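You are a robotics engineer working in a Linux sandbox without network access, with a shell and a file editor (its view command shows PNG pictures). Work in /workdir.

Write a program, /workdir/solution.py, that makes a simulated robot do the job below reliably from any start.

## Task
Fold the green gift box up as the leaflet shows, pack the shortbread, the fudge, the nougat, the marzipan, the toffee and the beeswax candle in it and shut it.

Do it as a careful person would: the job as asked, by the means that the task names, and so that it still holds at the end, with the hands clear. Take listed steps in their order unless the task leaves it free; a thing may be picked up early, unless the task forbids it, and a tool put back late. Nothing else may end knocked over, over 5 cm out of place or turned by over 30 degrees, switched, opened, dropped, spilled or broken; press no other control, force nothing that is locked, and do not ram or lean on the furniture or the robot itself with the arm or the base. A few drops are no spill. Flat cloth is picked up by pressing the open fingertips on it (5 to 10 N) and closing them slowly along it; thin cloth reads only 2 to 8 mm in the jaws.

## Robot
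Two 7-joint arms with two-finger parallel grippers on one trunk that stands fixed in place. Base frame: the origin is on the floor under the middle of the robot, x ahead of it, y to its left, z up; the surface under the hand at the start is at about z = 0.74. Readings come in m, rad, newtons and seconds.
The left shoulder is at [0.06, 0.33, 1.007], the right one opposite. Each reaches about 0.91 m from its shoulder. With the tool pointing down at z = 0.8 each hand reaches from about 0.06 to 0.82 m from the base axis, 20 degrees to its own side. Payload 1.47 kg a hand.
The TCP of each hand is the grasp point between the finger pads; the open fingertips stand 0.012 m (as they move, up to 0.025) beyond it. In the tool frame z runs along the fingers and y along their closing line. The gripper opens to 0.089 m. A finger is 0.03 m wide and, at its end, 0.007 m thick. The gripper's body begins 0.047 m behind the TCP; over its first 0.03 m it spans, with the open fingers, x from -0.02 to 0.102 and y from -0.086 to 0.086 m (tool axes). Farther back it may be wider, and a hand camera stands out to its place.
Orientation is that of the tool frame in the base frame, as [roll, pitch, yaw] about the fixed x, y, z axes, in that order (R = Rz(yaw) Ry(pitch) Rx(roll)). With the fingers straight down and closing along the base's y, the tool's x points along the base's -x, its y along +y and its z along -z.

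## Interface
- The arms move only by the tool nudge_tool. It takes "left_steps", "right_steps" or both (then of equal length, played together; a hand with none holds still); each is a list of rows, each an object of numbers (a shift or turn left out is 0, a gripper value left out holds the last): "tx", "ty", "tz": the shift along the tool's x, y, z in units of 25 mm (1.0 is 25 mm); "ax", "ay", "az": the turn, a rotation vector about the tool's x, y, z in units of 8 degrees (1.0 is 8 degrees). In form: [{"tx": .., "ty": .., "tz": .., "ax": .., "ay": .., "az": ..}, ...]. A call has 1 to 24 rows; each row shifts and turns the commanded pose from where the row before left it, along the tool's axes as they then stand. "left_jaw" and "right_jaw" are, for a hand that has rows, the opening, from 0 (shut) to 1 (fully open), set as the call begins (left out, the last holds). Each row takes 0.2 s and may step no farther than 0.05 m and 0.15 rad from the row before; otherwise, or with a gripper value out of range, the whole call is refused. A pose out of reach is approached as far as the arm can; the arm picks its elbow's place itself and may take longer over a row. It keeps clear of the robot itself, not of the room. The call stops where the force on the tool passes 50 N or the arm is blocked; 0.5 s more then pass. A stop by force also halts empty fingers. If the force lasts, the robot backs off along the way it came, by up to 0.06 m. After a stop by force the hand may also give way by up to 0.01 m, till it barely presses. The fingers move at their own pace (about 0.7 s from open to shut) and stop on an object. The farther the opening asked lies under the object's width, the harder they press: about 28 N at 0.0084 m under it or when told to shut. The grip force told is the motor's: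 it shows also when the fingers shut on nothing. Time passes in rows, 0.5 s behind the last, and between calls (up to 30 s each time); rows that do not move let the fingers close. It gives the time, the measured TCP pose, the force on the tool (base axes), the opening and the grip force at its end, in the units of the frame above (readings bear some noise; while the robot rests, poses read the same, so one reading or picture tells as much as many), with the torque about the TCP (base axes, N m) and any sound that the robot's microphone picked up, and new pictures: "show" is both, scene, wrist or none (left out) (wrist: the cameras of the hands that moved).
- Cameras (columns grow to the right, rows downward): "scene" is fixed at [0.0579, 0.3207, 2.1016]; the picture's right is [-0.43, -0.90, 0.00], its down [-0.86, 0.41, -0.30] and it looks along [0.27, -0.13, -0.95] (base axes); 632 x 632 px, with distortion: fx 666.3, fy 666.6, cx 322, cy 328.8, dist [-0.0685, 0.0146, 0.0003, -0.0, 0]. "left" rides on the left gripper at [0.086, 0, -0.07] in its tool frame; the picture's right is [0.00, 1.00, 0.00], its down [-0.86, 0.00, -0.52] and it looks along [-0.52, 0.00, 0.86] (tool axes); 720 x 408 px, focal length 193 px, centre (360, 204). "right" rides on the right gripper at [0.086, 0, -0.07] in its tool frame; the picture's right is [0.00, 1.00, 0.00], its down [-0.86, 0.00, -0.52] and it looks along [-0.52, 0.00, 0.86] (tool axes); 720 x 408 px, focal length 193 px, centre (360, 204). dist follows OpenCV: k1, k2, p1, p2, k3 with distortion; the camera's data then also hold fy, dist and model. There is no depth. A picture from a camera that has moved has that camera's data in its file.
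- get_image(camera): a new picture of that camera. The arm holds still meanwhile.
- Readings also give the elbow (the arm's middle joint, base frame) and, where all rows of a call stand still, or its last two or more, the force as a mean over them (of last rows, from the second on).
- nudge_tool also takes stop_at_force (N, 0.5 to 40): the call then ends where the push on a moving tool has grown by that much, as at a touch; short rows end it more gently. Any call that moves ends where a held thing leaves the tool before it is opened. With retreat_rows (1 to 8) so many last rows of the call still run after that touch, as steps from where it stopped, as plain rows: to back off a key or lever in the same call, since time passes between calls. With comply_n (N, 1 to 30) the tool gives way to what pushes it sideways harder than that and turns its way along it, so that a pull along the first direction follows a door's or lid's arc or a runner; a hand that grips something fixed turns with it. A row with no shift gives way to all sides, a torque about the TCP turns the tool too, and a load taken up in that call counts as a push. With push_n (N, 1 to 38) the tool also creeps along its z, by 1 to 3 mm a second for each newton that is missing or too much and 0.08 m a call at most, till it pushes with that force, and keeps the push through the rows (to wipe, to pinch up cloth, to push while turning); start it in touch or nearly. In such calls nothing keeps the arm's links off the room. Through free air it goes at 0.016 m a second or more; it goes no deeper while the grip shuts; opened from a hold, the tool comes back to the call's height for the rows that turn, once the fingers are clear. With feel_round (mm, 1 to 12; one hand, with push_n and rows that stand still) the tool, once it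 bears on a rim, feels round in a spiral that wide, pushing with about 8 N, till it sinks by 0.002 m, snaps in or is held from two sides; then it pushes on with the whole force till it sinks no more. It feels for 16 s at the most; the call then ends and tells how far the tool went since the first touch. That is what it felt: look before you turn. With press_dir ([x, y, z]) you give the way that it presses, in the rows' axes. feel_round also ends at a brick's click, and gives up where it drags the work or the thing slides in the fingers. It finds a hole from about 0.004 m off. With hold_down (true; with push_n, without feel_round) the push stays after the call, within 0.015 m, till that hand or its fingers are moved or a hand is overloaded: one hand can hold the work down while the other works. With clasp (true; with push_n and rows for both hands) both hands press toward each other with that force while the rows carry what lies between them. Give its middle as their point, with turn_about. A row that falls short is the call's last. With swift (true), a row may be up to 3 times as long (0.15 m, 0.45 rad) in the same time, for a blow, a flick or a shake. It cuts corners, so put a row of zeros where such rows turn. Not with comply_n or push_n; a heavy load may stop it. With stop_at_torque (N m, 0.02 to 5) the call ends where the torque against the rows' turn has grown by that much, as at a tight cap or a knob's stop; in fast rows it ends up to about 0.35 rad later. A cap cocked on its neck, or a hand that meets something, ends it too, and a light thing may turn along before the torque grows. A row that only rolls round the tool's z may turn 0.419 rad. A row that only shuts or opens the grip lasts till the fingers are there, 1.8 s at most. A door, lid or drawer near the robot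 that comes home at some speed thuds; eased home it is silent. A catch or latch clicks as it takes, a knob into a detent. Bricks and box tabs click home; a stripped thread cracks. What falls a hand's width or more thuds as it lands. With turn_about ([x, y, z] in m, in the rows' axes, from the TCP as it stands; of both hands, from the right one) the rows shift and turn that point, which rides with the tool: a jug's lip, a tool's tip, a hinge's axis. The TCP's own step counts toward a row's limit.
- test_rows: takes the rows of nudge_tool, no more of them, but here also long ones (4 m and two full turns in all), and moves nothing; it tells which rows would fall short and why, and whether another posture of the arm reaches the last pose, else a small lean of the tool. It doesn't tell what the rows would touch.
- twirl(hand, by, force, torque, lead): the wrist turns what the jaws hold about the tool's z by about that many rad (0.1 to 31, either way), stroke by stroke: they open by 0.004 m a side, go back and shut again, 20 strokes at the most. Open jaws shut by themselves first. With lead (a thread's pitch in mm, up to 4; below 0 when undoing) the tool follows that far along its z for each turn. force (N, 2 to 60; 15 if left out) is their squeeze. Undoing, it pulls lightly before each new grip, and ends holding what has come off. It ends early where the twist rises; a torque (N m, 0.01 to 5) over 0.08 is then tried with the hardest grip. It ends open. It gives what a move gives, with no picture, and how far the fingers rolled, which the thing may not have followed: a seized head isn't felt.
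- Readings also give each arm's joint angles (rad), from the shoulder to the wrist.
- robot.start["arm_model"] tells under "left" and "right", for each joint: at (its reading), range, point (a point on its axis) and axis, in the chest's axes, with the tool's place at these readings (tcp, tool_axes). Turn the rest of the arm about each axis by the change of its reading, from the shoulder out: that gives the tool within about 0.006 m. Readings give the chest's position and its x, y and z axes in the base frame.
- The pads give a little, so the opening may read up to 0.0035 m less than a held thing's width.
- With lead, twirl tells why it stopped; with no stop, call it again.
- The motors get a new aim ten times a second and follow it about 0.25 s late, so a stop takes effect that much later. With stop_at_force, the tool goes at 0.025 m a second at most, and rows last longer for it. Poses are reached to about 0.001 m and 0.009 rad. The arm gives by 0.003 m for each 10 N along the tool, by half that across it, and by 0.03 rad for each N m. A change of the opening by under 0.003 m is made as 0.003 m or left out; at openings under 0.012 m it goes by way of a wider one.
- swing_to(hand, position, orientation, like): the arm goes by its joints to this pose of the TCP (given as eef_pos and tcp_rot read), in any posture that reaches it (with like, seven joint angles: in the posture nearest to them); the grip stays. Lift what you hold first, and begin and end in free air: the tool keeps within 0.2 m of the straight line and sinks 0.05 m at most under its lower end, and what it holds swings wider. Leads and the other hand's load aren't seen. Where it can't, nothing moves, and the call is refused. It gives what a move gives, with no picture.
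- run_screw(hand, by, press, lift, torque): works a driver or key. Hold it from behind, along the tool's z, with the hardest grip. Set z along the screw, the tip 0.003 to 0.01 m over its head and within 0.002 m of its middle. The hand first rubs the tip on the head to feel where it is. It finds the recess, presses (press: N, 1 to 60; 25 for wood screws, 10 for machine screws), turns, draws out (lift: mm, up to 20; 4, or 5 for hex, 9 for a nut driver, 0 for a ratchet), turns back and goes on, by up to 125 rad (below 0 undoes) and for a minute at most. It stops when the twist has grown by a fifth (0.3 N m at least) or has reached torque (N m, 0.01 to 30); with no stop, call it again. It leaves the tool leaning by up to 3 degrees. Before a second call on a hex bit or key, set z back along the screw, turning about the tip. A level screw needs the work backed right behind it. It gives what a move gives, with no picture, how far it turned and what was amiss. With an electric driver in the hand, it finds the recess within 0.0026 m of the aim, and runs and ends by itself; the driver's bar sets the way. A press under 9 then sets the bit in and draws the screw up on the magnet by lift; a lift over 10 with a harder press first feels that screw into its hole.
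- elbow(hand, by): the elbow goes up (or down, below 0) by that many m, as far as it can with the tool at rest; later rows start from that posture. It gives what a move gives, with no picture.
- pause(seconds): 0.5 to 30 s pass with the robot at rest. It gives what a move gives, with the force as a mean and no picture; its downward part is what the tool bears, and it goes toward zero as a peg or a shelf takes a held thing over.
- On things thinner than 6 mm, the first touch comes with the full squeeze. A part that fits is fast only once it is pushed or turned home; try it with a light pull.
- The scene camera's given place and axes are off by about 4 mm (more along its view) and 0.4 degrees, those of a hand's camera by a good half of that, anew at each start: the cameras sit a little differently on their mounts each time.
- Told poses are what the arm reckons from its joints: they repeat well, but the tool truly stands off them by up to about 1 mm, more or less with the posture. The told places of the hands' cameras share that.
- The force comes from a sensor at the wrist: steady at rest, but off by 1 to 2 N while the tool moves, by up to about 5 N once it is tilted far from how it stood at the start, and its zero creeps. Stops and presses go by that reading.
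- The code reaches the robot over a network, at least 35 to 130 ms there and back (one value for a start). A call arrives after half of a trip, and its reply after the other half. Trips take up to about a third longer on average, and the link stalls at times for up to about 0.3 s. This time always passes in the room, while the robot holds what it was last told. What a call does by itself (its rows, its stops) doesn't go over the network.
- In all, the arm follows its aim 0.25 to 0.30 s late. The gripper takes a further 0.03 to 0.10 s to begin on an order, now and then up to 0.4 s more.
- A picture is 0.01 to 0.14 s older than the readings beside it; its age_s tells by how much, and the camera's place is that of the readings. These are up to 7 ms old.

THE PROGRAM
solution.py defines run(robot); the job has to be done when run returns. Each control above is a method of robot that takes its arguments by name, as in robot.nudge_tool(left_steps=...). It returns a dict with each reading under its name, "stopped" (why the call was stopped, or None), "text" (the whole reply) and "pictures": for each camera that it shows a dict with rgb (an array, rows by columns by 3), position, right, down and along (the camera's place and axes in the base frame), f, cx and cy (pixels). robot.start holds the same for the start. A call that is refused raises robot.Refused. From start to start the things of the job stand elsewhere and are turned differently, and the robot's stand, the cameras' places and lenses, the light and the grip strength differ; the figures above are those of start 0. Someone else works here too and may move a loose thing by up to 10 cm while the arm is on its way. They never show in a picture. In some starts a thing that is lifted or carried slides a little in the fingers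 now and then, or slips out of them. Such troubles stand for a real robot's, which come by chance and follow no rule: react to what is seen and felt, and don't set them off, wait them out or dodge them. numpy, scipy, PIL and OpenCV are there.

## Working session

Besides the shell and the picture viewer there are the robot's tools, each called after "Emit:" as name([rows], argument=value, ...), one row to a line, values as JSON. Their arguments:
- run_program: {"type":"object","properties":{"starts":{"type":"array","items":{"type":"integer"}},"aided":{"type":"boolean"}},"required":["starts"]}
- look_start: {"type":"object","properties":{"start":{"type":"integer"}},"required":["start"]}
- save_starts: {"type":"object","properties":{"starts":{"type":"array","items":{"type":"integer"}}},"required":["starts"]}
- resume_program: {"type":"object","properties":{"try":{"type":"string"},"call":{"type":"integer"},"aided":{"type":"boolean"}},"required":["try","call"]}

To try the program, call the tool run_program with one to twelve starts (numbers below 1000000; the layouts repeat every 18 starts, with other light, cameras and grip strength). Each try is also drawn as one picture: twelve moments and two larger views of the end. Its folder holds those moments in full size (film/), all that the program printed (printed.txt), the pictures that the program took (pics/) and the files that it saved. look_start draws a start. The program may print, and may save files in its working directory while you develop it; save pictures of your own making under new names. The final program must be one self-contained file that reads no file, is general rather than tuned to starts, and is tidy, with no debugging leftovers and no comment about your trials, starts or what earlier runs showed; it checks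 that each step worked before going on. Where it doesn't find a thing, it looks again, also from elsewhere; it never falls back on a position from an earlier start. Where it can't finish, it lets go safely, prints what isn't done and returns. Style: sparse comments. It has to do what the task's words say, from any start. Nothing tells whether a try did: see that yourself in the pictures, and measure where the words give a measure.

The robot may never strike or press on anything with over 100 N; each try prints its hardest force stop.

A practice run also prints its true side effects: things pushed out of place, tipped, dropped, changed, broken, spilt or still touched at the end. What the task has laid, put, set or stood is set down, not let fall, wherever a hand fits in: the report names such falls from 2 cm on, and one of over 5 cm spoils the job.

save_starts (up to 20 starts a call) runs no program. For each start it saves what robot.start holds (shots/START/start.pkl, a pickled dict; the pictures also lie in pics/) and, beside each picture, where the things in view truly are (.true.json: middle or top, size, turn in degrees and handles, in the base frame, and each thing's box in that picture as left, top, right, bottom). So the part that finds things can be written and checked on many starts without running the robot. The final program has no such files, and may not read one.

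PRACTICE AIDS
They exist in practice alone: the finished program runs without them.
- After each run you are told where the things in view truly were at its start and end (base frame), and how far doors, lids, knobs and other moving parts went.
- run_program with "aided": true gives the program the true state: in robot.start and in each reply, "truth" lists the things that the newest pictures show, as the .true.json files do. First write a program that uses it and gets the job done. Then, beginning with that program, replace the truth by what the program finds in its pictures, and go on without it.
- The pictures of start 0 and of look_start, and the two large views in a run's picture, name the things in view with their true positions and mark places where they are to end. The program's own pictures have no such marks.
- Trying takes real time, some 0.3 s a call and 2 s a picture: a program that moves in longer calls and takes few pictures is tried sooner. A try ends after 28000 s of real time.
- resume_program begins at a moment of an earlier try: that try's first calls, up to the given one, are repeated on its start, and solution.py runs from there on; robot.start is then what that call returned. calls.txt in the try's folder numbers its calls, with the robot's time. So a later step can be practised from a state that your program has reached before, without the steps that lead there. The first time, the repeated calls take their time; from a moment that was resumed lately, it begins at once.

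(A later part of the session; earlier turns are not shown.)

```bash
cd /workdir; ls; wc -l src/*; cat b.sh; cat src/d_bench.py
```

```text
b.sh
dev
hist.pkl
log.txt
pics
runs
shots
solution.py
src
start0
  161 src/a_kin.py
  345 src/b_eyes.py
  261 src/c_rig.py
  333 src/d_bench.py
  538 src/e_job.py
  101 src/z_dev.py
 1739 total
cd /workdir; cat src/a_kin.py src/b_eyes.py src/c_rig.py src/d_bench.py src/e_job.py src/z_dev.py "$@" > solution.py


Way = namedtuple('Way', 'hand jaw keys detail cost')
# To slide the box: where a wall is pinched, the azimuth along that wall, and the x, y and yaw that suit both arms best.
MOORINGS = {'front wall': (V(0, -0.0735, 0.028), 0, V(0.47, 0.02, 8)), 'near side': (V(-HALF_U, 0, 0.028), 270, V(0.47, 0.14, 8))}
SPRUNG = {'front wall': 52, 'wall top': 47, 'inner wall': 70}


class Bench:
    """Keeps track of the box and the things, and brings the hands to their work."""

    def __init__(self, robot):
        self.robot, self.g, self.eyes = robot, Hands(robot), Eyes(robot.start)
        self.box, self.things, self.held, self.last_seen = self.eyes.box, {}, None, None
        self.doing, self.creases = 'finding the box', ['near side']
        self.moored, self.locked, self.fallen = {}, False, None
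        self.chosen, self.spoilt = None, []

    @property
    def centre(self):
        return V(*self.box.state[:2], TABLE)

    @property
    def axes(self):
        return rot(UP, self.box.state[2])

    def P(self, p, M, point=TIP):
        """The TCP pose that puts a point of the tool at p; p and M are in the box's frame."""
        M = self.axes @ M
        return self.centre + self.axes @ np.asarray(p, float) - M @ point, M

    def local(self, p):
        return (p - self.centre) @ self.axes

    def at(self, h, point=TIP):
        p, M = self.g.pose(h)
        return self.local(p + M @ point)

    def force(self, h):
        return self.g.wrench(h)[:3] @ self.axes

    def pictures(self, hands=(L, R)):
        return [view for h in hands for view in self.eyes.views(self.robot.get_image(camera=h))]

    def take_stock(self):
        """Tell the planner what stands on the table."""
        rim, things = self.box.outline(), [t.middle for t in self.things.values()]
        high = np.r_[0, np.flatnonzero(rim[:, 2] > TABLE + 0.01)[::2]]
        points = np.vstack([rim[high]] + things)
        self.g.obstacles = points, points, np.repeat((0.002, 0.028), (len(high), len(things)))
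        self.g.yielding = np.r_[self.box.hangs_on(self.creases[0])[high], np.zeros(len(things))]
        for h in (L, R):
            self.g.straighten(h)

    def weigh(self, ways):
        """Make the ways dearer that have been broken off more than once."""
        for way in ways:
            times = sum(old.hand == way.hand and np.trace(old.keys[0][1].T @ way.keys[0][1]) > 2.98 for old in self.spoilt)
            yield way._replace(cost=way.cost + 0.25 * max(0, times - 1))

    def go(self, ways, stay=None):
        """Choose the best of some ways to do a thing and take the hand to its first pose."""
        g, best = self.g, (-9, None, None, 0)
        self.take_stock()
        hopes = [(g.glance(way.hand, way.keys, way.jaw)[0], way) for way in self.weigh(ways)]
        for hope, way in sorted(((s - way.cost, way) for s, way in hopes if s > 0.1), key=lambda x: -x[0])[:25]:
            if hope < best[0] + 0.1:
                break
            score, moves, state = g.plan([(way.hand, way.keys[0], way.jaw)], stay=stay)
            if score > 0:
                score = min(score, g.rate(way.hand, way.keys, way.jaw, state)[0])
            if score > 0.1 and score - way.cost > best[0]:
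                best = score - way.cost, way, moves, score
        if best[1] is None:
            raise Stopped('there is no free way for a hand')
        note(f'arrange {best[1].hand} score {best[3]:.2f} cost {best[1].cost:.2f} 0 moves {len(best[2])} {np.round(split(self.axes.T @ best[1].keys[0][1])[1])}')  # DEV
        self.chosen = best[1]
        return self.chosen if g.travel(best[2]) else None

    def look_down(self, h, place, height, turn=0):
        """Take a hand to where its camera overlooks a place."""
        cams = [(90 if h == L else 270) + turn + t for t in (0, 30, -30, 60, -60)]
        shifts = [V(x, y, 0) for x in (0, 0.06, -0.06, -0.12) for y in (0, 0.08, -0.08)]
        self.go([Way(h, WMAX, [(V(*place[:2], TABLE + height) + 0.04 * az(cam) + d, ori(cam))], None, 0.04 * i + 3 * np.linalg.norm(d))
                 for i, cam in enumerate(cams) for d in shifts])

    def survey(self):
        """Find the blank, learn how the hand cameras sit, and map the table around it."""
        g, eyes, box = self.g, self.eyes, self.box
        first, waiting = eyes.views(self.robot.start), [L, R]
        g.move({h: [(np.maximum(p, V(-9, -9, 1.07)), M)] for h, (p, M) in g.cmd.items()})
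        for h, y in ((L, 0.32), (R, -0.22), (L, 0.36), (R, -0.26)):
            if h in waiting and g.swing(h, (V(0.46, y, 1.07), ori(90 if h == L else 285))):
                waiting.remove(h)
        if waiting:
            raise Failed('the arms cannot take up their posture')
        views = self.pictures()
        box.state[:3] = 0.47, 0.17, 0
        box.state = eyes.fit(eyes.search(views + first, 0.27, 60), views, box.spread(0))
        self.find_things(THINGS, views[1:])
        g.fence = eyes.back_line(views + first, self.things)
        # The leaflet behind the blank leans well back; what stands beside it may be nearly upright.
        g.slopes = np.interp(g.fence[:, 1] - (self.centre + self.axes @ V(0, 0.066, 0))[1], (-0.13, -0.11), (0.14, 0.5))
        for _ in range(3):
            views = []
            for turn, height in ((45, 0.2), (-35, 0.16)):
                self.look_down(L, self.centre + self.axes @ V(0, 0.13, 0), height, turn)
                self.look_down(R, self.centre + self.axes @ V(0, -0.09, 0), height, -turn)
                views += self.pictures()
                self.find_things(THINGS.keys() - self.things.keys(), views[-1:])
            box.state = eyes.fit(eyes.search(views[2:], 0.15, 30), views, box.spread(0), calibrate=True)
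            self.last_seen = box.state.copy()
            self.seen('survey', views)  # DEV
            if all(eyes.fits(box.state, [view]) for view in views):
                return
        raise Failed('the flat box is not found')

    def gauge(self, h, spot):
        """Press on the flat card to learn by how much a hand's told height is off."""
        turns = [(ori(t + (90 if h == L else 270)), abs(t) / 600) for t in range(-90, 91, 30)]
        M = self.go([Way(h, 0, self.stance(spot, M), M, cost) for M, cost in turns]).detail
        self.confirm()
        self.hold(h, spot, M, 12)
        self.g.rise[h] += np.clip(CARD - 0.0002 - self.at(h)[2], -0.004, 0.004)
        note('rise', h, self.g.rise[h])  # DEV
        self.g.sync(h)
        self.let_go()
        return True

    def find_things(self, names, views):
        for name in names:
            thing = self.eyes.find(name, views, self.centre - V(0, 0.24, 0), 0.36)
            self.spotted(name, views, thing)  # DEV
            if thing.score > 0.6:
                self.things[name] = thing

    def update(self, state):
        """Take the box to be in a new state; what is packed goes with it."""
        turn, inside = state[2] - self.box.state[2], {name: self.local(t.middle) for name, t in self.things.items() if self.packed(name)}
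        self.box.state = state
        for name, p in inside.items():
            self.things[name] = self.things[name]._replace(middle=self.centre + self.axes @ p, yaw=self.things[name].yaw + turn)

    def see(self, *folded):
        """Look where the box is and how its creases stand; those named may be at any angle.
        Tells whether it has moved, or the hands had to move for a better view."""
        eyes, box = self.eyes, self.box
        for turn in (0, 40, -40, 80):
            views = self.pictures()
            state = eyes.track(box.state, views, folded)
            if not eyes.fits(state, views, 3.5):
                rocked, halves = box.state.copy(), [box.slot('base'), box.slot('back wall')]
                rocked[halves] = rocked[halves[::-1]]
                guesses = eyes.search(views, 0.14, 35), rocked, self.last_seen, np.r_[state[:3], self.last_seen[3:]]
                state = max([state] + [eyes.track(guess, views, folded) for guess in guesses], key=lambda s: eyes.score(s, views) + 8 * (s is state))
            doubt = False
            if self.locked and not self.sprung():
                sprung = state.copy()
                sprung[[box.slot(name) for name in SPRUNG]] = list(SPRUNG.values())
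                state = max(state, eyes.track(sprung, views, ()), key=lambda s: eyes.score(s, views) + 16 * (s is state))
                doubt = turn == 0 and state[box.slot('front wall')] < 70
            self.seen(folded, views, state)  # DEV
            if eyes.fits(state, views) and not doubt:
                moved = turn != 0 or (np.abs(state - box.state)[:3] > (0.012, 0.012, 4)).any()
                self.update(state)
                self.last_seen = state.copy()
                if moved:
                    self.let_go()
                return moved
            folded = box.names
            self.let_go()
            for h, v in ((L, 0.13), (R, -0.1)):
                if h != self.g.carrying:
                    self.look_down(h, self.centre + V(0, v, 0), 0.24, turn)
        raise Failed('the box is not recognised')

    def stance(self, spot, M):
        pose = self.P(spot, M, lowest(M))
        return [raised(pose, 0.06), pose]

    def stances(self, spots):
        turns = ((0, 0), (0, -35), (0, 35), (60, -35), (-60, 35), (60, 0), (-60, 0), (90, -70), (-90, 70))
        return {h: [((*spot, CARD), ori(to + cam, lean, to + off)) for lean in (25, 33) for cam, off in turns for spot in spots[h]]
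                for h, to in ((L, 90), (R, 270)) if h in spots}

    def pair(self, ways, stances):
        """The best pair of a way to work and a stance for the other hand, with the moves that lead there."""
        g, rated, pairs = self.g, {}, []
        self.take_stock()
        for h in {OTHER[way.hand] for way in ways}:
            options = [(s, 0.15 + 0.002 * i) for i, s in enumerate(stances[h])]
            if self.held and self.held[0] == h and any(self.held[1] == s[0] for s in stances[h]):
                options.append((self.held[1:], 0))
            rated[h] = [(s, cost) + g.glance(h, self.stance(*s)[1:], 0) for s, cost in options]
        for way in self.weigh(ways):
            score, body = g.glance(way.hand, way.keys, way.jaw, folding=True)
            mine = [(min(score, steady, segment_gaps(body, other).min() / 0.025), cost, s)
                    for s, cost, steady, other in rated[OTHER[way.hand]] if min(score, steady) > 0.1]
            pairs += sorted(((hope - cost - way.cost, cost, way, s) for hope, cost, s in mine if hope > 0), key=lambda x: -x[0])[:5]
        best = -9, None
        for hope, cost, way, s in sorted(pairs, key=lambda x: -x[0])[:30]:
            if hope < best[0] + 0.1:
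                break
            holder, stance = OTHER[way.hand], self.stance(*s)
            work = [(holder, stance, 0)] * (cost > 0) + [(way.hand, way.keys, way.jaw)]
            score, moves, state = g.plan([(h, poses[0], w) for h, poses, w in work],
                                         self.held[0] if cost and self.held else None, None if cost else holder)
            for h, poses, w in work:
                if score > 0:
                    more, state = g.rate(h, poses, w, state, folding=h != holder)
                    score = min(score, more)
            if score > 0.15 and score - cost - way.cost > best[0]:
                best = score - cost - way.cost, way, s, cost > 0, moves
                kept = score, cost  # DEV
        if best[1] is None:
            raise Stopped('the arms cannot reach this fold')
        note(f'arrange {best[1].hand} score {kept[0]:.2f} cost {best[1].cost:.2f} {kept[1]:.2f} moves {len(best[4])} hold {best[2][0]} {np.round(split(best[2][1])[1])} {np.round(np.degrees(split(best[2][1])[0]))}')  # DEV
        return best[1:]

    def arrange(self, ways, stances, force=23):
        """Take one hand to its work and hold the box down with the other."""
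        way, stance, anew, moves = self.pair(ways, stances)
        self.chosen = way
        if anew:
            self.let_go()
        self.g.travel(moves)
        self.confirm()
        self.hold(OTHER[way.hand], *stance, force)
        if anew:
            self.confirm()
        return way

    def confirm(self):
        if self.see() or self.sprung():
            raise Stopped('the box has moved or sprung open')

    def sprung(self):
        return self.locked and self.box['front wall'] < 70

    def hold(self, h, spot, M, force):
        g, pose = self.g, self.stance(spot, M)[1]
        # An arm that gives by much more than this counts as blocked.
        force = min(force, 0.033 / np.linalg.norm(g.loaded(h, pose, UP, lowest(M))[0] - pose[0]))
        if not self.held:
            g.move({h: [raised(pose, 0.04), raised(pose, 0.006)]})
            g.tare(h)
            g.move({h: [pose, g.loaded(h, pose, force * UP, lowest(M))]}, step=0.005)
        self.held = h, spot, M
        for _ in range(3):
            self.rep(h, 'hold', lowest(M))  # DEV
            lack = force - g.wrench(h)[2]
            if abs(lack) < 4:
                return
            g.move({h: [g.loaded(h, g.cmd[h], lack * UP, lowest(M))]}, step=0.005)
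        raise Stopped('the box cannot be held down')

    def let_go(self):
        if self.held:
            h, self.held = self.held[0], None
            pose = self.g.pose(h)
            self.g.move({h: [pose, raised(pose, 0.004), raised(pose, 0.06)]})

    def holds(self, h, force=2.5):
        return self.g.last[h + '_finger_force'] > force and self.g.width(h) > 0.012

    def back_off(self):
        """Set down what is carried, open the fingers and lift both hands off the work."""
        g, h = self.g, self.g.carrying
        if h and self.holds(h):
            g.move({h: [g.shifted(h, (0.007 - self.at(h)[2]) * UP)]}, step=0.01, stop_at_force=5)
        g.carrying = self.held = None
        for h in (R, L):
            pose, w = g.pose(h), g.width(h)
            p, M = raised(pose, np.clip(0.13 - self.at(h)[2], 0.01, 0.1))
            g.move({h: [pose] * 3 + [(p, M), (0.9 * p + 0.1 * g.park(h)[0], M)]}, step=0.015, jaw={h: np.clip(w + 0.015, 0.04, WMAX) * (w > 0.002)})

    def berth(self, wish):
        """The place (x, y, yaw) nearest to wish that the box can be slid to with room to work around it."""
        start, rim = self.box.state[:3], self.local(self.box.outline()[::2])

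        def gaps(place):
            P = rim @ rot(UP, place[2]).T + V(*place[:2], TABLE)
            things = [t.beside(P).min() for name, t in self.things.items() if not self.packed(name)]
            return V(min(things, default=1), (self.g.back(P[:, 1]) - P[:, 0]).min())

        def cost(place):
            lack = np.maximum(0, (0.024, 0.05) - gaps(place)) / 0.012
            return (((place - wish) / (0.1, 0.1, 15)) ** 2).sum() + lack @ lack + np.abs(place - start) @ (4, 4, 0.02)

        depth, least = max(0.262, self.g.back(start[1]) - start[0]), np.minimum(gaps(start) - 0.001, 0.006)
        places = [start + (x, y, yaw) for x in np.linspace(-0.08, 0.08, 17) for y in np.linspace(-0.135, 0.06, 14) for yaw in range(-24, 25, 4)]
        for place in sorted((p for p in places if self.g.back(start[1]) - p[0] <= depth + 1e-6), key=cost):
            if all((gaps(start + t * (place - start)) >= least).all() for t in (0.2, 0.4, 0.6, 0.8, 1)):
                return place

    def packed(self, name):
        return name in self.things and (np.abs(self.local(self.things[name].middle)[:2]) < (0.08, 0.055)).all()

    def moor(self):
        """Bring the box to a good place to work at, unless it still lies where it was last brought to."""
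        box = self.box
        wall = next((name for name in MOORINGS if box[name] > 74 and box['base'] + box['lid'] < 12), None)
        if wall and (np.abs(box.state[:3] - self.moored.get(wall, np.inf)) > (0.03, 0.04, 10)).any():
            try:
                self.slide(*MOORINGS[wall])
            finally:
                self.moored = {wall: box.state[:3].copy()}

    def slide(self, p, along, wish):
        """Pinch an upright wall at p and slide the box over the table towards the place wished for."""
        g, shift = self.g, self.berth(wish) - self.box.state[:3]
        note('berth', self.box.state[:3], shift)  # DEV
        if (np.abs(shift) < (0.008, 0.02, 5)).all():
            return

        def poses(M, part):
            turns = [(t * V(*shift[:2], 0), rot(UP, t * shift[2])) for t in np.linspace(0, part, 5)]
            return [self.P(d @ self.axes + turn @ p, turn @ M) for d, turn in turns]

        self.let_go()
        turns = [(ori(cam, lean, to), lean / 100) for cam in (along, along + 180) for lean, to in ((0, 0), (12, along), (12, along + 180))]
        way = self.go([Way(h, 0.04, [raised(poses(M, part)[0], 0.045)] + poses(M, part), (M, part), cost + 0.8 * (1 - part) + 0.1 * (h == L))
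                       for h in (L, R) for M, cost in turns for part in (1, 0.5)])
        self.confirm()
        h, path = way.hand, poses(*way.detail)
        g.move({h: [raised(path[0], 0.035), path[0]]}, step=0.02)
        g.grip(h, 0)
        self.rep(h, 'pinch')  # DEV
        g.move({h: path[1:]}, step=0.012)
        g.grip(h, 0.04)
        g.move({h: [raised(path[-1], 0.06)]})
        self.update(np.r_[self.box.state[:3] + way.detail[1] * shift, self.box.state[3:]])
        self.confirm()
```

```bash
cd /workdir; sed -n 1,420p src/e_job.py
```

```text
# A point of the crease, the azimuth in which the flap lies from it, its length, and how far it is folded over.
# The tuck is creased only lightly: its spring is what keeps the lid shut.
FLAPS = {'near side': (V(-HALF_U, -0.005, 0), 180, 0.049, 169), 'far side': (V(HALF_U, 0.005, 0), 0, 0.049, 169),
         'near wing': (V(-0.0925, 0.205, 0), 180, 0.04, 169), 'far wing': (V(0.0925, 0.205, 0), 0, 0.04, 169),
         'inner wall': (V(0, -0.128, 0), 270, 0.05, 140), 'tuck': (V(0, 0.269, 0), 90, 0.041, 100)}
SLOTS = {'shortbread': (-0.052, 0.03), 'fudge': (0.002, 0.033), 'nougat': (0.052, 0.03),
         'marzipan': (0.002, -0.03), 'toffee': (-0.05, -0.031), 'beeswax candle': (0.053, -0.031)}
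FRONT, BACK = V(0, -HALF_V, CARD / 2), V(0, HALF_V, CARD / 2)


def flap_turn(out, cam, skew, tilt):
    return rot(az(out), skew) @ ori(cam, tilt, out)


def pad(M, out, w):
    """The lower corner of the pad that lies towards azimuth out."""
    return V(lowest(M)[0], np.sign(M[:, 1] @ az(out)) * w / 2, tip_ext(w))


class Job(Bench):
    def expect(self, angles):
        for name, angle in angles.items():
            for full in self.box.names:
                if full.endswith(name):
                    self.box[full] = angle

    def until(self, what, step, *args):
        """Repeat a step till it reports that it has worked."""
        note('STEP', what, args[:1])  # DEV
        mishap, self.spoilt = None, []
        for attempt in range(8):
            try:
                self.doing = what
                if mishap:
                    self.back_off()
                    self.see(*self.creases)
                    if attempt in (2, 5):
                        self.moored.clear()
                if self.sprung():
                    self.locked = False
                    self.until('locking the front wall again', self.roll)
                self.doing, mishap = what, None
                self.moor()
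                if step(*args):
                    return
            except Stopped as why:
                mishap = why
                self.spoilt.append(self.chosen)
            note('RETRY', str(mishap)[:40])  # DEV
        raise Failed(mishap or 'repeating it does not help')

    def check(self, angles):
        """Look at the creases in work, which should now stand at about these angles."""
        self.expect(angles)
        self.see(*self.creases)

    def lift_edge(self, h, hinge, out, length, M, rest, force=15, w=0.055):
        """Bear on a flap's cut edge with one pad and take it up along its arc. Returns where its crease was felt."""
        g, o, tip = self.g, az(out), pad(M, out, w)
        inward = lambda a: (M.T @ -radial(out, a)).tolist()

        def arc(goal, rows):
            d = self.at(h, touch) - hinge
            now = np.degrees(np.arctan2(d[2], o @ d))
            load = lambda a: self.axes @ (radial(out, a) * force - radial(out, a + 90) * 4 * np.clip((a - rest) / 15, 0, 1))
            path = [g.loaded(h, self.P(hinge + length * radial(out, a), M, touch), load(a), touch)[0] for a in np.linspace(now, goal, rows + 1)]
            g.move({h: [g.shifted(h, x - path[0]) for x in path[1:]]}, push_n=force, press_dir=inward((now + goal) / 2 - 5))
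            self.rep(h, f'a{goal}', touch)  # DEV

        for dip in (0.0009, 0.002, 0.003):
            touch = tip - V(0, 0, length * np.sin(D(rest)))
            p = hinge + o * (length * np.cos(D(rest)) + 0.004) - dip * UP
            g.move({h: [self.P(hinge + o * (length + 0.004) + 0.005 * UP, M, tip)]})
            g.tare(h)
            g.move({h: [self.P(p, M, tip), self.P(p - 0.007 * o, M, tip)]}, step=0.003)
            self.rep(h, 'in', touch)  # DEV
            g.move({h: [g.shifted(h, 0.0003 * k * UP) for k in range(1, 4)]}, push_n=force + 1, press_dir=inward(rest))
            self.rep(h, 'in', touch)  # DEV
            if self.force(h) @ o > 0.4 * force:
                hinge = hinge + o * np.clip(o @ (self.at(h, touch) - hinge) - length + 0.002, -0.003, 0.003) * (rest == 0)
                arc(42, 5)
            bears = self.force(h) @ radial(out, 42) > 0.4 * force and self.at(h, touch)[2] > 0.015
            if bears:
                arc(72, 3)
            p, high = self.at(h, tip), length + 0.012
            g.move({h: [self.P(x, M, tip) for x in (p, V(*p[:2], high) + 0.01 * o, hinge + o * (length + 0.004) + high * UP)]}, step=0.015)
            if bears:
                break
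            rest = max(rest, 3)
        return hinge

    def over(self, hinge, out, length, cam, skew, tilt, a):
        """The back of the shut fingers against a flap that stands at angle a."""
        M = flap_turn(out, cam, skew, np.interp(a, (40, 120), (3, tilt)))
        back = V(lowest(M)[0], -np.sign(M[:, 1] @ az(out)) * 0.007, TIP[2])
        return self.P(hinge + CARD / 2 * (UP + radial(out, a - 90)) + 0.675 * length * radial(out, a), M, back)

    def squash(self, hinge, out, length, cam, skew, tilt):
        M = flap_turn(out, cam, skew, min(tilt, 14))
        return [self.P(hinge + CARD / 2 * UP + r * length * radial(out, a) + n * radial(out, a - 90), M, lowest(M))
                for a, r, n in ((135, 0.65, 0.003), (150, 0.78, 0.0015), (160, 0.82, 0.0015), (169, 0.82, 0.0015))]

    def flap(self, name, spots, least):
        """Fold a flap up and well over, as it springs back."""
        g, (hinge, out, length, most) = self.g, FLAPS[name]
        if self.box['back wall'] > 20:
            self.level('back wall')
        far, self.creases = 135 if most > 150 else most, [name] + [name[:-4] + ear for ear in ('front ear', 'back ear') if 'side' in name]
        ways = []
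        for skew, tilt, h, cam in product((0, 12, -12, 24, -24), (25, 13), [OTHER[h] for h in spots], (out + 90, out - 90)):
            M, how = flap_turn(out, cam, skew, 7), (hinge, out, length, cam, skew, tilt)
            edge = hinge + az(out) * (length + 0.004)
            keys = [self.P(p, M, pad(M, out, 0.055)) for p in (edge + 0.06 * UP, edge, hinge + length * radial(out, 85))]
            keys += [self.over(*how, a) for a in (90, far)] + self.squash(*how)[-1:] * (most > 150)
            ways.append(Way(h, 0.055, keys, how[3:], (abs(skew) + 25 - tilt) / 60 + 0.02 * ((az(cam)[1] > 0.5) == (h == R))))
        way = self.arrange(ways, self.stances(spots), 31)
        h, (cam, skew, tilt) = way.hand, way.detail
        if self.box[name] < 25:
            hinge = self.lift_edge(h, hinge, out, length, flap_turn(out, cam, skew, 7), max(0, self.box[name] - 3))
        M, p, how = flap_turn(out, cam, skew, 3), hinge + az(out) * (length + 0.008), (hinge, out, length, cam, skew, tilt)
        g.move({h: [self.P(p + (length + 0.011) * UP, M)] * 2 + [self.P(p + 0.01 * UP, M, V(lowest(M)[0], 0, TIP[2]))]}, jaw={h: 0}, step=0.02)
        g.move({h: [self.over(*how, a) for a in np.linspace(27, far, 8)]}, step=0.012)
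        self.rep(h, 'over')  # DEV
        if most > 150:
            g.move({h: self.squash(*how)}, step=0.005)
            self.rep(h, 'squash', snap=True)  # DEV
        g.wait(2 if most > 150 else 0.5)
        back = [self.over(*how, a) for a in np.linspace(far - 20, 62, 5)]
        g.move({h: back + [raised(back[-1], 0.045)] * 2}, step=0.015)
        self.check({name: 66, 'wall top': 6} if name == 'inner wall' else dict(zip(self.creases, (0.53 * most, -37, -37))))
        return self.box[name] > least

    def ear_pose(self, su, sv, M, a):
        e = V(-su * np.sin(D(a)), sv * np.cos(D(a)), 0)
        n = V(-su * np.cos(D(a)), -sv * np.sin(D(a)), 0)
        stand = CARD / 2 + 0.015 * abs(M[:, 0] @ n) + 0.007 * abs(M[:, 1] @ n) + max(0, -0.022 * M[:, 2] @ n)
        slant = np.interp(a, (-58, -35), (0.004, 0))
        z = np.interp(a, (40, 100), (0.007, 0.019)) + (M @ (TIP - lowest(M)))[2]
        return self.P(V(su * HALF_U, sv * 0.0733, z) + 0.04 * e - (stand + slant) * n, M)

    def ear(self, su, sv):
        """Sweep an ear round; low down, so that the side does not give way instead."""
        end, out = 'far' if su > 0 else 'near', 90 - 90 * su
        # A back ear that springs back much beyond square digs into the back wall as that rises.
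        most = 174 if sv > 0 else 163
        name = f"{end} {'back' if sv > 0 else 'front'} ear"
        self.creases = name, end + ' side'
        ways = []
        for (h, own), to in product(((L, 90), (R, 270)), [out + su * sv * t for t in (0, 35, 70, -30)]):
            for cam, lean in [(own + t, 10) for t in (0, 45, -45, 90, -90)] + [(to + t, 20) for t in (180, 0, 150, 210)]:
                M = ori(cam, lean, to)
                keys = [self.ear_pose(su, sv, M, a) for a in (-58, -20, 20, 60, 110, most)]
                cost = lean / 200 + 0.05 * (1 - az(cam) @ az(own)) + 0.1 * (1 - az(to) @ az(out + su * sv * 15))
                ways.append(Way(h, 0, [raised(keys[0], 0.06)] + keys + [raised(keys[3], 0.065)], M, cost))
        way = self.arrange(ways, self.stances({L: [(0, 0.05), (0.045, 0.02), (0.04, 0.15)], R: [(0, -0.05), (-0.035, -0.02), (-0.06, -0.115)]}))
        g, h, at = self.g, way.hand, lambda a: self.ear_pose(su, sv, way.detail, a)
        note('ear', su, sv, np.round(split(way.detail)[1]), np.round(np.degrees(split(way.detail)[0])))  # DEV
        g.move({h: [at(-58)]}, step=0.025)
        g.move({h: [at(a) for a in np.linspace(-38, most, 11)] + [at(most)] * 2}, step=0.018)
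        self.rep(h, 'ear')  # DEV
        g.move({h: [at(a) for a in (140, 115, 90, 72)] + [raised(at(72), 0.06)] * 2}, step=0.02)
        self.check({name: 82, end + ' side': self.box[end + ' side'] - 5})
        return self.box[name] > 68

    def front_wall(self):
        """Take the front wall by its creased inner wall and stand it up."""
        g, box, self.creases = self.g, self.box, ('front wall', 'inner wall')
        first = min(box['front wall'], 60)
        slope = np.clip(first + box['wall top'] + box['inner wall'], 75, 100)

        def grasp(cam, skew, a, r=0.025):
            b = np.interp(a, (first, 91), (slope, 90))
            return self.P(FRONT + 0.0515 * radial(270, a) + r * radial(270, b), flap_turn(270, cam, skew, 90 - b))

        ways = [Way(R, 0.045, [grasp(cam, skew, first, 0.07), grasp(cam, skew, first), grasp(cam, skew, 91)], (cam, skew), abs(skew) / 60)
                for skew in (0, -10, -20, 10) for cam in (0, 180)]
        cam, skew = self.arrange(ways, self.stances({L: [(0, 0.05)]})).detail
        g.move({R: [grasp(cam, skew, first)]}, step=0.02)
        g.grip(R, 0)
        self.rep(R, f'pinch {g.width(R)}')  # DEV
        g.move({R: [grasp(cam, skew, a) for a in np.linspace(first, 91, 8)[1:]]}, step=0.008)
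        self.rep(R, 'raised')  # DEV
        g.wait(2)
        M = flap_turn(270, cam, skew, 0)
        g.move({R: [g.cmd[R], self.P(V(0, -0.095, 0.08), M), self.P(V(0, -0.105, 0.115), M)]}, jaw={R: 0.05}, step=0.012)
        self.check({'front wall': 46, 'wall top': 6, 'inner wall': 30})
        return box['front wall'] > 30

    def roll(self):
        """One finger rolls the inner wall over the front ears and down; the other keeps the front wall upright."""
        if any(map(self.packed, THINGS)):
            raise Failed('the packed things are in the way')
        if self.box['base'] > 8:
            self.level('base')
        g, box, w, self.creases = self.g, self.box, 0.043, ('front wall', 'inner wall')
        approach = (-0.145, 0.115, 20), (-0.14, 0.072, 30), (-0.118, 0.072, 35), (-0.092, 0.078, 38), (-0.062, 0.076, 40)
        if sum(box[name] for name in SPRUNG) > 132:
            approach = (-0.12, 0.115, 20), (-0.1, 0.06, 38), (-0.08, 0.058, 40), (-0.066, 0.059, 40), (-0.054, 0.063, 40)

        def path(cam, skew):
            turns = [(V(0, v, z), flap_turn(270, cam, skew, tilt)) for v, z, tilt in approach + (
                (-0.0425, 0.065, 34), (-0.0405, 0.052, 25), (-0.046, 0.038, 11), (-0.053, 0.0305, 0))]
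            return [self.P(p, M, pad(M, 90, w) * (0, 1, 1)) for p, M in turns]

        ways = [Way(R, w, path(cam, skew), (cam, skew), abs(skew) / 60) for skew in (0, -10, -20, 10) for cam in (0, 180)]
        cam, skew = self.arrange(ways, self.stances({L: [(0, 0.05)]})).detail
        M, way = flap_turn(270, cam, skew, 0), path(cam, skew)
        g.move({R: way[:2]})
        g.move({R: way[2:5]}, step=0.008)
        # The crease yields slowly; till it has, the fingertip gives way instead.
        for ease in [[]] + [way[7:3:-1]] * 3:
            g.move({R: ease + way[5:6]}, step=0.008)
            g.move({R: way[6:]}, step=0.002)
            self.rep(R, 'roll', pad(M, 90, w) * (0, 1, 1), snap=True)  # DEV
            if self.at(R, pad(M, 90, w) * (0, 1, 1))[2] < 0.0365:
                break
        for v, z, jaw in ((-0.069, 0.026, 0.03), (-0.0705, 0.022, 0.021), (-0.0725, 0.02, 0.013), (-0.0734, 0.02, 0)):
            self.straddle(V(0, v, z), M, jaw)
        latched = g.width(R) < 0.022 and self.latch(M, ori(cam, 12, 180))
        g.grip(R, 0.04)
        g.move({R: [g.shifted(R, 0.085 * UP)] * 2})
        self.check(dict(zip(('front wall', 'wall top', 'inner wall', 'front ear', 'side'), (90, 82, 98, 90, 89) if latched else (51, 8, 61, 82, 85))))
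        self.locked = bool(box['front wall'] > 80 and box['wall top'] + box['inner wall'] > 150)
        return self.locked

    def straddle(self, p, M, jaw):
        self.g.move({R: [self.P(p, M, V(0, 0, tip_ext(jaw)))] * 3}, jaw={R: jaw}, step=0.01)
        self.rep(R, f"w {jaw} {self.g.width(R)} {self.g.last['right_finger_force']}", snap=jaw == 0)  # DEV
        return self.g.last['text'].count('click')

    def latch(self, upright, M):
        """The right hand squeezes the double wall at its foot again and again while the left bears on its top, till the tabs click."""
        g = self.g
        self.straddle(V(0, -0.069, 0.022), upright, 0.02)
        for v, jaw in ((-0.069, 0.02), (-0.0725, 0), (-0.0725, 0.0125)):
            self.straddle(V(-0.05, v, 0.011), M, jaw)
        self.let_go()
        self.expect({'front wall': 90, 'wall top': 55, 'inner wall': 121, 'front ear': 90, 'side': 88})
        views = self.pictures()
        state = self.eyes.track(self.box.state, views, ())
        self.seen((), views, state)  # DEV
        self.box.state = state
        poses = [self.P(V(0.08, -0.0715, 0.05), N, lowest(N))
                 for N in (ori(to + cam, lean, to) for to, lean, cam in product((10, 30, 55, 80), (25, 33), (0, 60, -60, 90, -90)))]
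        pose = self.go([Way(L, 0, [raised(p, 0.03), p], p, 0.01 * i) for i, p in enumerate(poses)], R).detail
        g.move({L: [raised(pose, 0.008)]})
        g.tare(L)
        clicks = 0
        for down, inward in ((0.003, 0.001), (0.008, 0.003), (0.012, 0.005), (0.015, 0.006), (0.018, 0.007), (0.021, 0.008)):
            g.move({L: [(pose[0] + self.axes @ V(0, inward, -down), pose[1])]}, step=0.003)
            self.rep(L, f'press {down}', lowest(pose[1]))  # DEV
            clicks += g.last['text'].count('click')
            if g.wrench(L)[2] > 31:
                break
        for _ in range(6):
            done = clicks > 1
            clicks += self.straddle(V(-0.05, -0.0715, 0.011), M, 0.016) + self.straddle(V(-0.05, -0.073, 0.011), M, 0)
            self.rep(L, 'L', lowest(pose[1]))  # DEV
            if done:
                break
        self.straddle(V(-0.05, -0.0725, 0.011), M, 0.016)
        borne = g.wrench(L)[2] > 15
        g.move({L: [pose, raised(pose, 0.05)]})
        return clicks > 0 or borne

    def back_wall(self):
        """Crease the back wall by tipping the tray up over it; the tray stays tipped and the lid flat."""
        for su, name in ((-1, 'near back ear'), (1, 'far back ear')):
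            if self.box[name] < 76:
                self.until('folding an ear again', self.ear, su, 1)
        if self.box['back wall'] > 20:
            self.level('back wall')
        g, box, corner, self.creases = self.g, self.box, V(-0.015, 0, TIP[2]), ('base', 'back wall')
        first = box['base'] + box['back wall']
        first *= first > 8

        def at(M, a, gap=0):
            heel = max(0, -0.03 * M[:, 0] @ radial(270, a))
            return self.P(BACK + (0.1551 + heel + gap) * radial(270, a) + 0.033 * radial(270, a + 90), M, corner)

        turns = [(ori(270, lean, 270), cost) for lean, cost in ((20, 0), (12, 0.2), (28, 0.2))]
        ways = [Way(R, 0, [raised(at(M, 0, 0.008), 0.05)] + [at(M, a) for a in (0, 30, 60, 93)], M, cost) for M, cost in turns]
        stances = [((0, 0.112, CARD), ori(90 + cam, 33, 90 + off)) for cam, off in ((0, 0), (0, 20), (0, -20), (30, 0), (-30, 0))]
        M = self.arrange(ways, {L: stances}, 28).detail
        bear = lambda a: g.loaded(R, at(M, a), self.axes @ radial(270, a) * 9, corner)
        g.move({R: [at(M, first, 0.008), at(M, first, 0.002)]}, step=0.02)
        g.move({R: [bear(first)]}, step=0.003)
        self.rep(R, 'bear', corner)  # DEV
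        g.move({R: [bear(a) for a in np.linspace(first, 91, 20)]})
        self.rep(R, 'tipped', corner, snap=True)  # DEV
        g.wait(2)
        g.move({R: [at(M, a, -0.001) for a in (80, 65, 50)] + [at(M, 45, 0.02)] + [raised(at(M, 45, 0.02), 0.04)] * 2}, step=0.02)
        self.check({'base': 38, 'back wall': 0})
        return box['base'] > 25

    def level(self, half):
        """Press the lid or the tray on to the table, so that the other rises. The tray is pressed on its double wall, which seats that."""
        g, self.creases, tray = self.g, ('base', 'back wall'), half == 'base'
        h, out, far, high, force = (R, 270, 0.1503, 0.0494, 36 if self.locked else 5) if tray else (L, 90, 0.125, 0.0015, 5)
        self.withdraw(OTHER[h])
        at = lambda M, a, gap=0: self.P(BACK + far * radial(out, a) + (high + gap) * radial(out, a + 90), M)
        turns = [(ori(out + cam, lean, out), lean / 30 + abs(cam) / 900) for lean in (0, 8, 16) for cam in (0, -45, 45)]
        tipped, bend = self.box[half], self.box['base'] + self.box['back wall']
        M = self.go([Way(h, 0, [at(M, tipped, 0.03), at(M, tipped * (not tray))], M, cost) for M, cost in turns]).detail
        self.confirm()
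        g.move({h: [at(M, a, 0.005) for a in np.linspace(tipped, 0, 5)]}, step=0.012)
        g.move({h: [at(M, 0), g.loaded(h, at(M, 0, -0.001), force * UP, TIP)]}, step=0.004)
        self.rep(h, 'ridge', snap=True)  # DEV
        g.move({h: [at(M, 0)] + [at(M, 0, 0.06)] * 2})
        self.check({'base': bend * (not tray), 'back wall': bend * tray})
        return self.box[half] < 8 and self.box['front wall'] > 80

    def grasps(self, name, views, bumps):
        """Ways to take a thing from where it lies to its slot. Where no view shows the table through it, space may be taken up."""
        g, thing, slot, ways = self.g, self.things[name], self.slot(name), []
        solid = np.vstack([self.box.outline()] + [t.outline() for other, t in self.things.items() if other != name])
        solid = np.vstack([solid - dz * UP for dz in (0, 0.02, 0.04)])
        solid = solid[solid[:, 2] > TABLE + 0.006]
        around = thing.middle + np.mgrid[-0.12:0.121:0.008, -0.12:0.121:0.008, 0.012:0.11:0.012].reshape(3, 1, -1).T
        unseen = around[~np.any([view.clear(around) for view in views], 0) & (thing.beside(around) > 0.008)]
        for turn, shift in product(range(0, 360, 30 if thing.round else 90), V(0, 1, -1) * (0.005 if thing.round else 0.01)):
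            lengthwise, cam = turn % 180 == 90 and not thing.round, thing.yaw + turn
            size = thing.size[0 if lengthwise else 1]
            for lean, to in ((0, 0), (12, cam), (12, cam + 180), (20, cam + 180), (10, cam + 90), (10, cam - 90)):
                def over(target, way):
                    M = ori(way, lean, to + way - cam)
                    p = target.middle + shift * az(way) - M @ V(0, 0, tip_ext(size))
                    return V(*p[:2], target.middle[2] + 0.0025 - M[2] @ lowest(M, size)), M

                pick = over(thing, cam)
                gap = beside_gripper(pick, size, solid).min()
                w = size + np.clip(gap, 0.007, 0.018)
                cost = (0.1 * lengthwise + 12 * abs(shift) + lean / 100 + abs(pick[1][2, 1]) + (max(0, 0.011 - gap) / 0.009) ** 2
                        + 0.12 * np.sqrt((beside_gripper(pick, w, unseen) < 0.003).sum()) + sum(0.5 * (pick[1][:, 1] @ y) ** 6 for y in bumps))
                for end in slot.yaw + V(180, 0) + 90 * lengthwise:
                    place = over(slot, end)
                    tight = 60 * max(0, 0.004 - beside_gripper(place, size, solid).min())
                    ways += [Way(h, w, [raised(pick, 0.065), pick], (size, place), cost + tight + extra - 0.04 * az(own) @ (az(cam) + az(end)))
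                             for h, own, extra in ((R, 270, 0.08), (L, 90, 0.33))]
        rated = []
        for way in sorted(ways, key=lambda w: w.cost):
            if len(rated) == 40:
                break
            score = g.glance(way.hand, way.keys, way.jaw)[0] > 0.1 and g.glance(way.hand, [raised(way.detail[1], 0.062), way.detail[1]], way.jaw)[0]
            if score > 0.15:
                twist = np.ptp([g.arm[way.hand].solve(pose, g.joints(way.hand))[6] for pose in (way.keys[0], raised(way.detail[1], 0.062))])
                rated.append(way._replace(cost=way.cost + 1 - score + 0.04 * twist))
        return rated

    def slot(self, name):
        return self.things[name]._replace(middle=self.centre + self.axes @ V(*SLOTS[name], CARD), yaw=self.box.state[2] + 90)

    def spot(self, name, views, expected, gap, span=0.025):
        """Look closely at a thing; tells whether it lies as expected."""
        thing = self.eyes.find(name, views, expected.middle, span)
        self.spotted(name, views, thing)  # DEV
        if thing.score > 0.42:
            self.things[name] = thing
        return thing.score > 0.42 and thing.near(expected, gap)

    def seek(self, name):
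        """Look down on where a thing was last, and if need be all over the table. Returns the views."""
        places, views = [self.centre + V(x, y, 0) for x, y in ((0, -0.25), (0, 0), (0.08, -0.4), (-0.1, -0.3))], []
        last = self.things.get(name)
        for place in [last.middle] + places if last else places:
            for shift in (V(0, -0.03, 0), V(0.11, 0.05, 0)):
                self.look_down(R, place + shift, 0.19, -75)
                views += self.pictures([R])
            self.things.pop(name, None)
            self.find_things([other for other in THINGS if not self.packed(other)], views[-2:])
            if last and name not in self.things:
                self.spot(name, views[-2:], last, 0, 0.055)
            if name in self.things:
                return views
        raise Stopped(f'the {name} is not found')

    def pack(self, name, bumps):
        g, self.creases = self.g, ['back wall']
        views = self.seek(name)
        there = self.things[name].near(self.slot(name), 0.012)
        if there and (name != self.fallen or len(bumps) > 1):
            return True
        self.take_stock()
        planned, box, ways = self.things[name], self.box.state[:3].copy(), self.grasps(name, views, bumps)
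        if self.packed(name) and not there and all(way.cost > 1.6 for way in ways):
            return self.drag(name) and name != self.fallen
        way = self.go(ways)
        h, (size, place), (p, M) = way.hand, way.detail, way.keys[1]
        for height, step in ((0.028, 0.02), (0, 0.005)):
            if not self.packed(name) and not self.spot(name, self.pictures([h]), planned, 0.012):
                return False
            thing = self.things[name]
            turn = rot(UP, (thing.yaw - planned.yaw + 90) % 180 - 90)
            pose = V(*thing.middle[:2], TABLE + CARD * self.packed(name) + height) + turn @ (p - planned.middle), turn @ M
            if g.move({h: [pose] * 2}, step=step, stop_at_force=8):
                bumps.append(M[:, 1])
                return False
        for w in np.arange(size - 0.005, 0.01, -0.005)[:4]:
            g.grip(h, w)
            self.rep(h, f"grip {size} {g.width(h)} {g.last[h + '_finger_force']}")  # DEV
            if self.holds(h, 7):
                break
        else:
            raise Stopped('the fingers shut on nothing')
        g.carrying, self.fallen, size = h, name, g.width(h)
        del self.things[name]
        carried = (not g.move({h: [g.shifted(h, 0.065 * UP)]}, step=0.02) and self.holds(h)
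                   and self.go([Way(h, g.jaw[h], [raised(place, 0.062), place], None, 0)]) and self.holds(h) and self.set_down(h, place, box))
        g.carrying, self.fallen = None, None if carried else name
        g.grip(h, size + 0.009)
        p, M = g.cmd[h]
        g.move({h: [(V(*p[:2], TABLE + 0.11), M)] * 2}, step=0.02)
        self.things[name] = thing._replace(middle=V(*p[:2], TABLE))
        return carried and self.spot(name, self.pictures([h]), self.slot(name), 0.012)

    def drag(self, name):
        """Where the fingers have no room beside a thing in the tray, slide it to its slot with their tips on its top."""
        g, thing, slot = self.g, self.things[name], self.slot(name)
```

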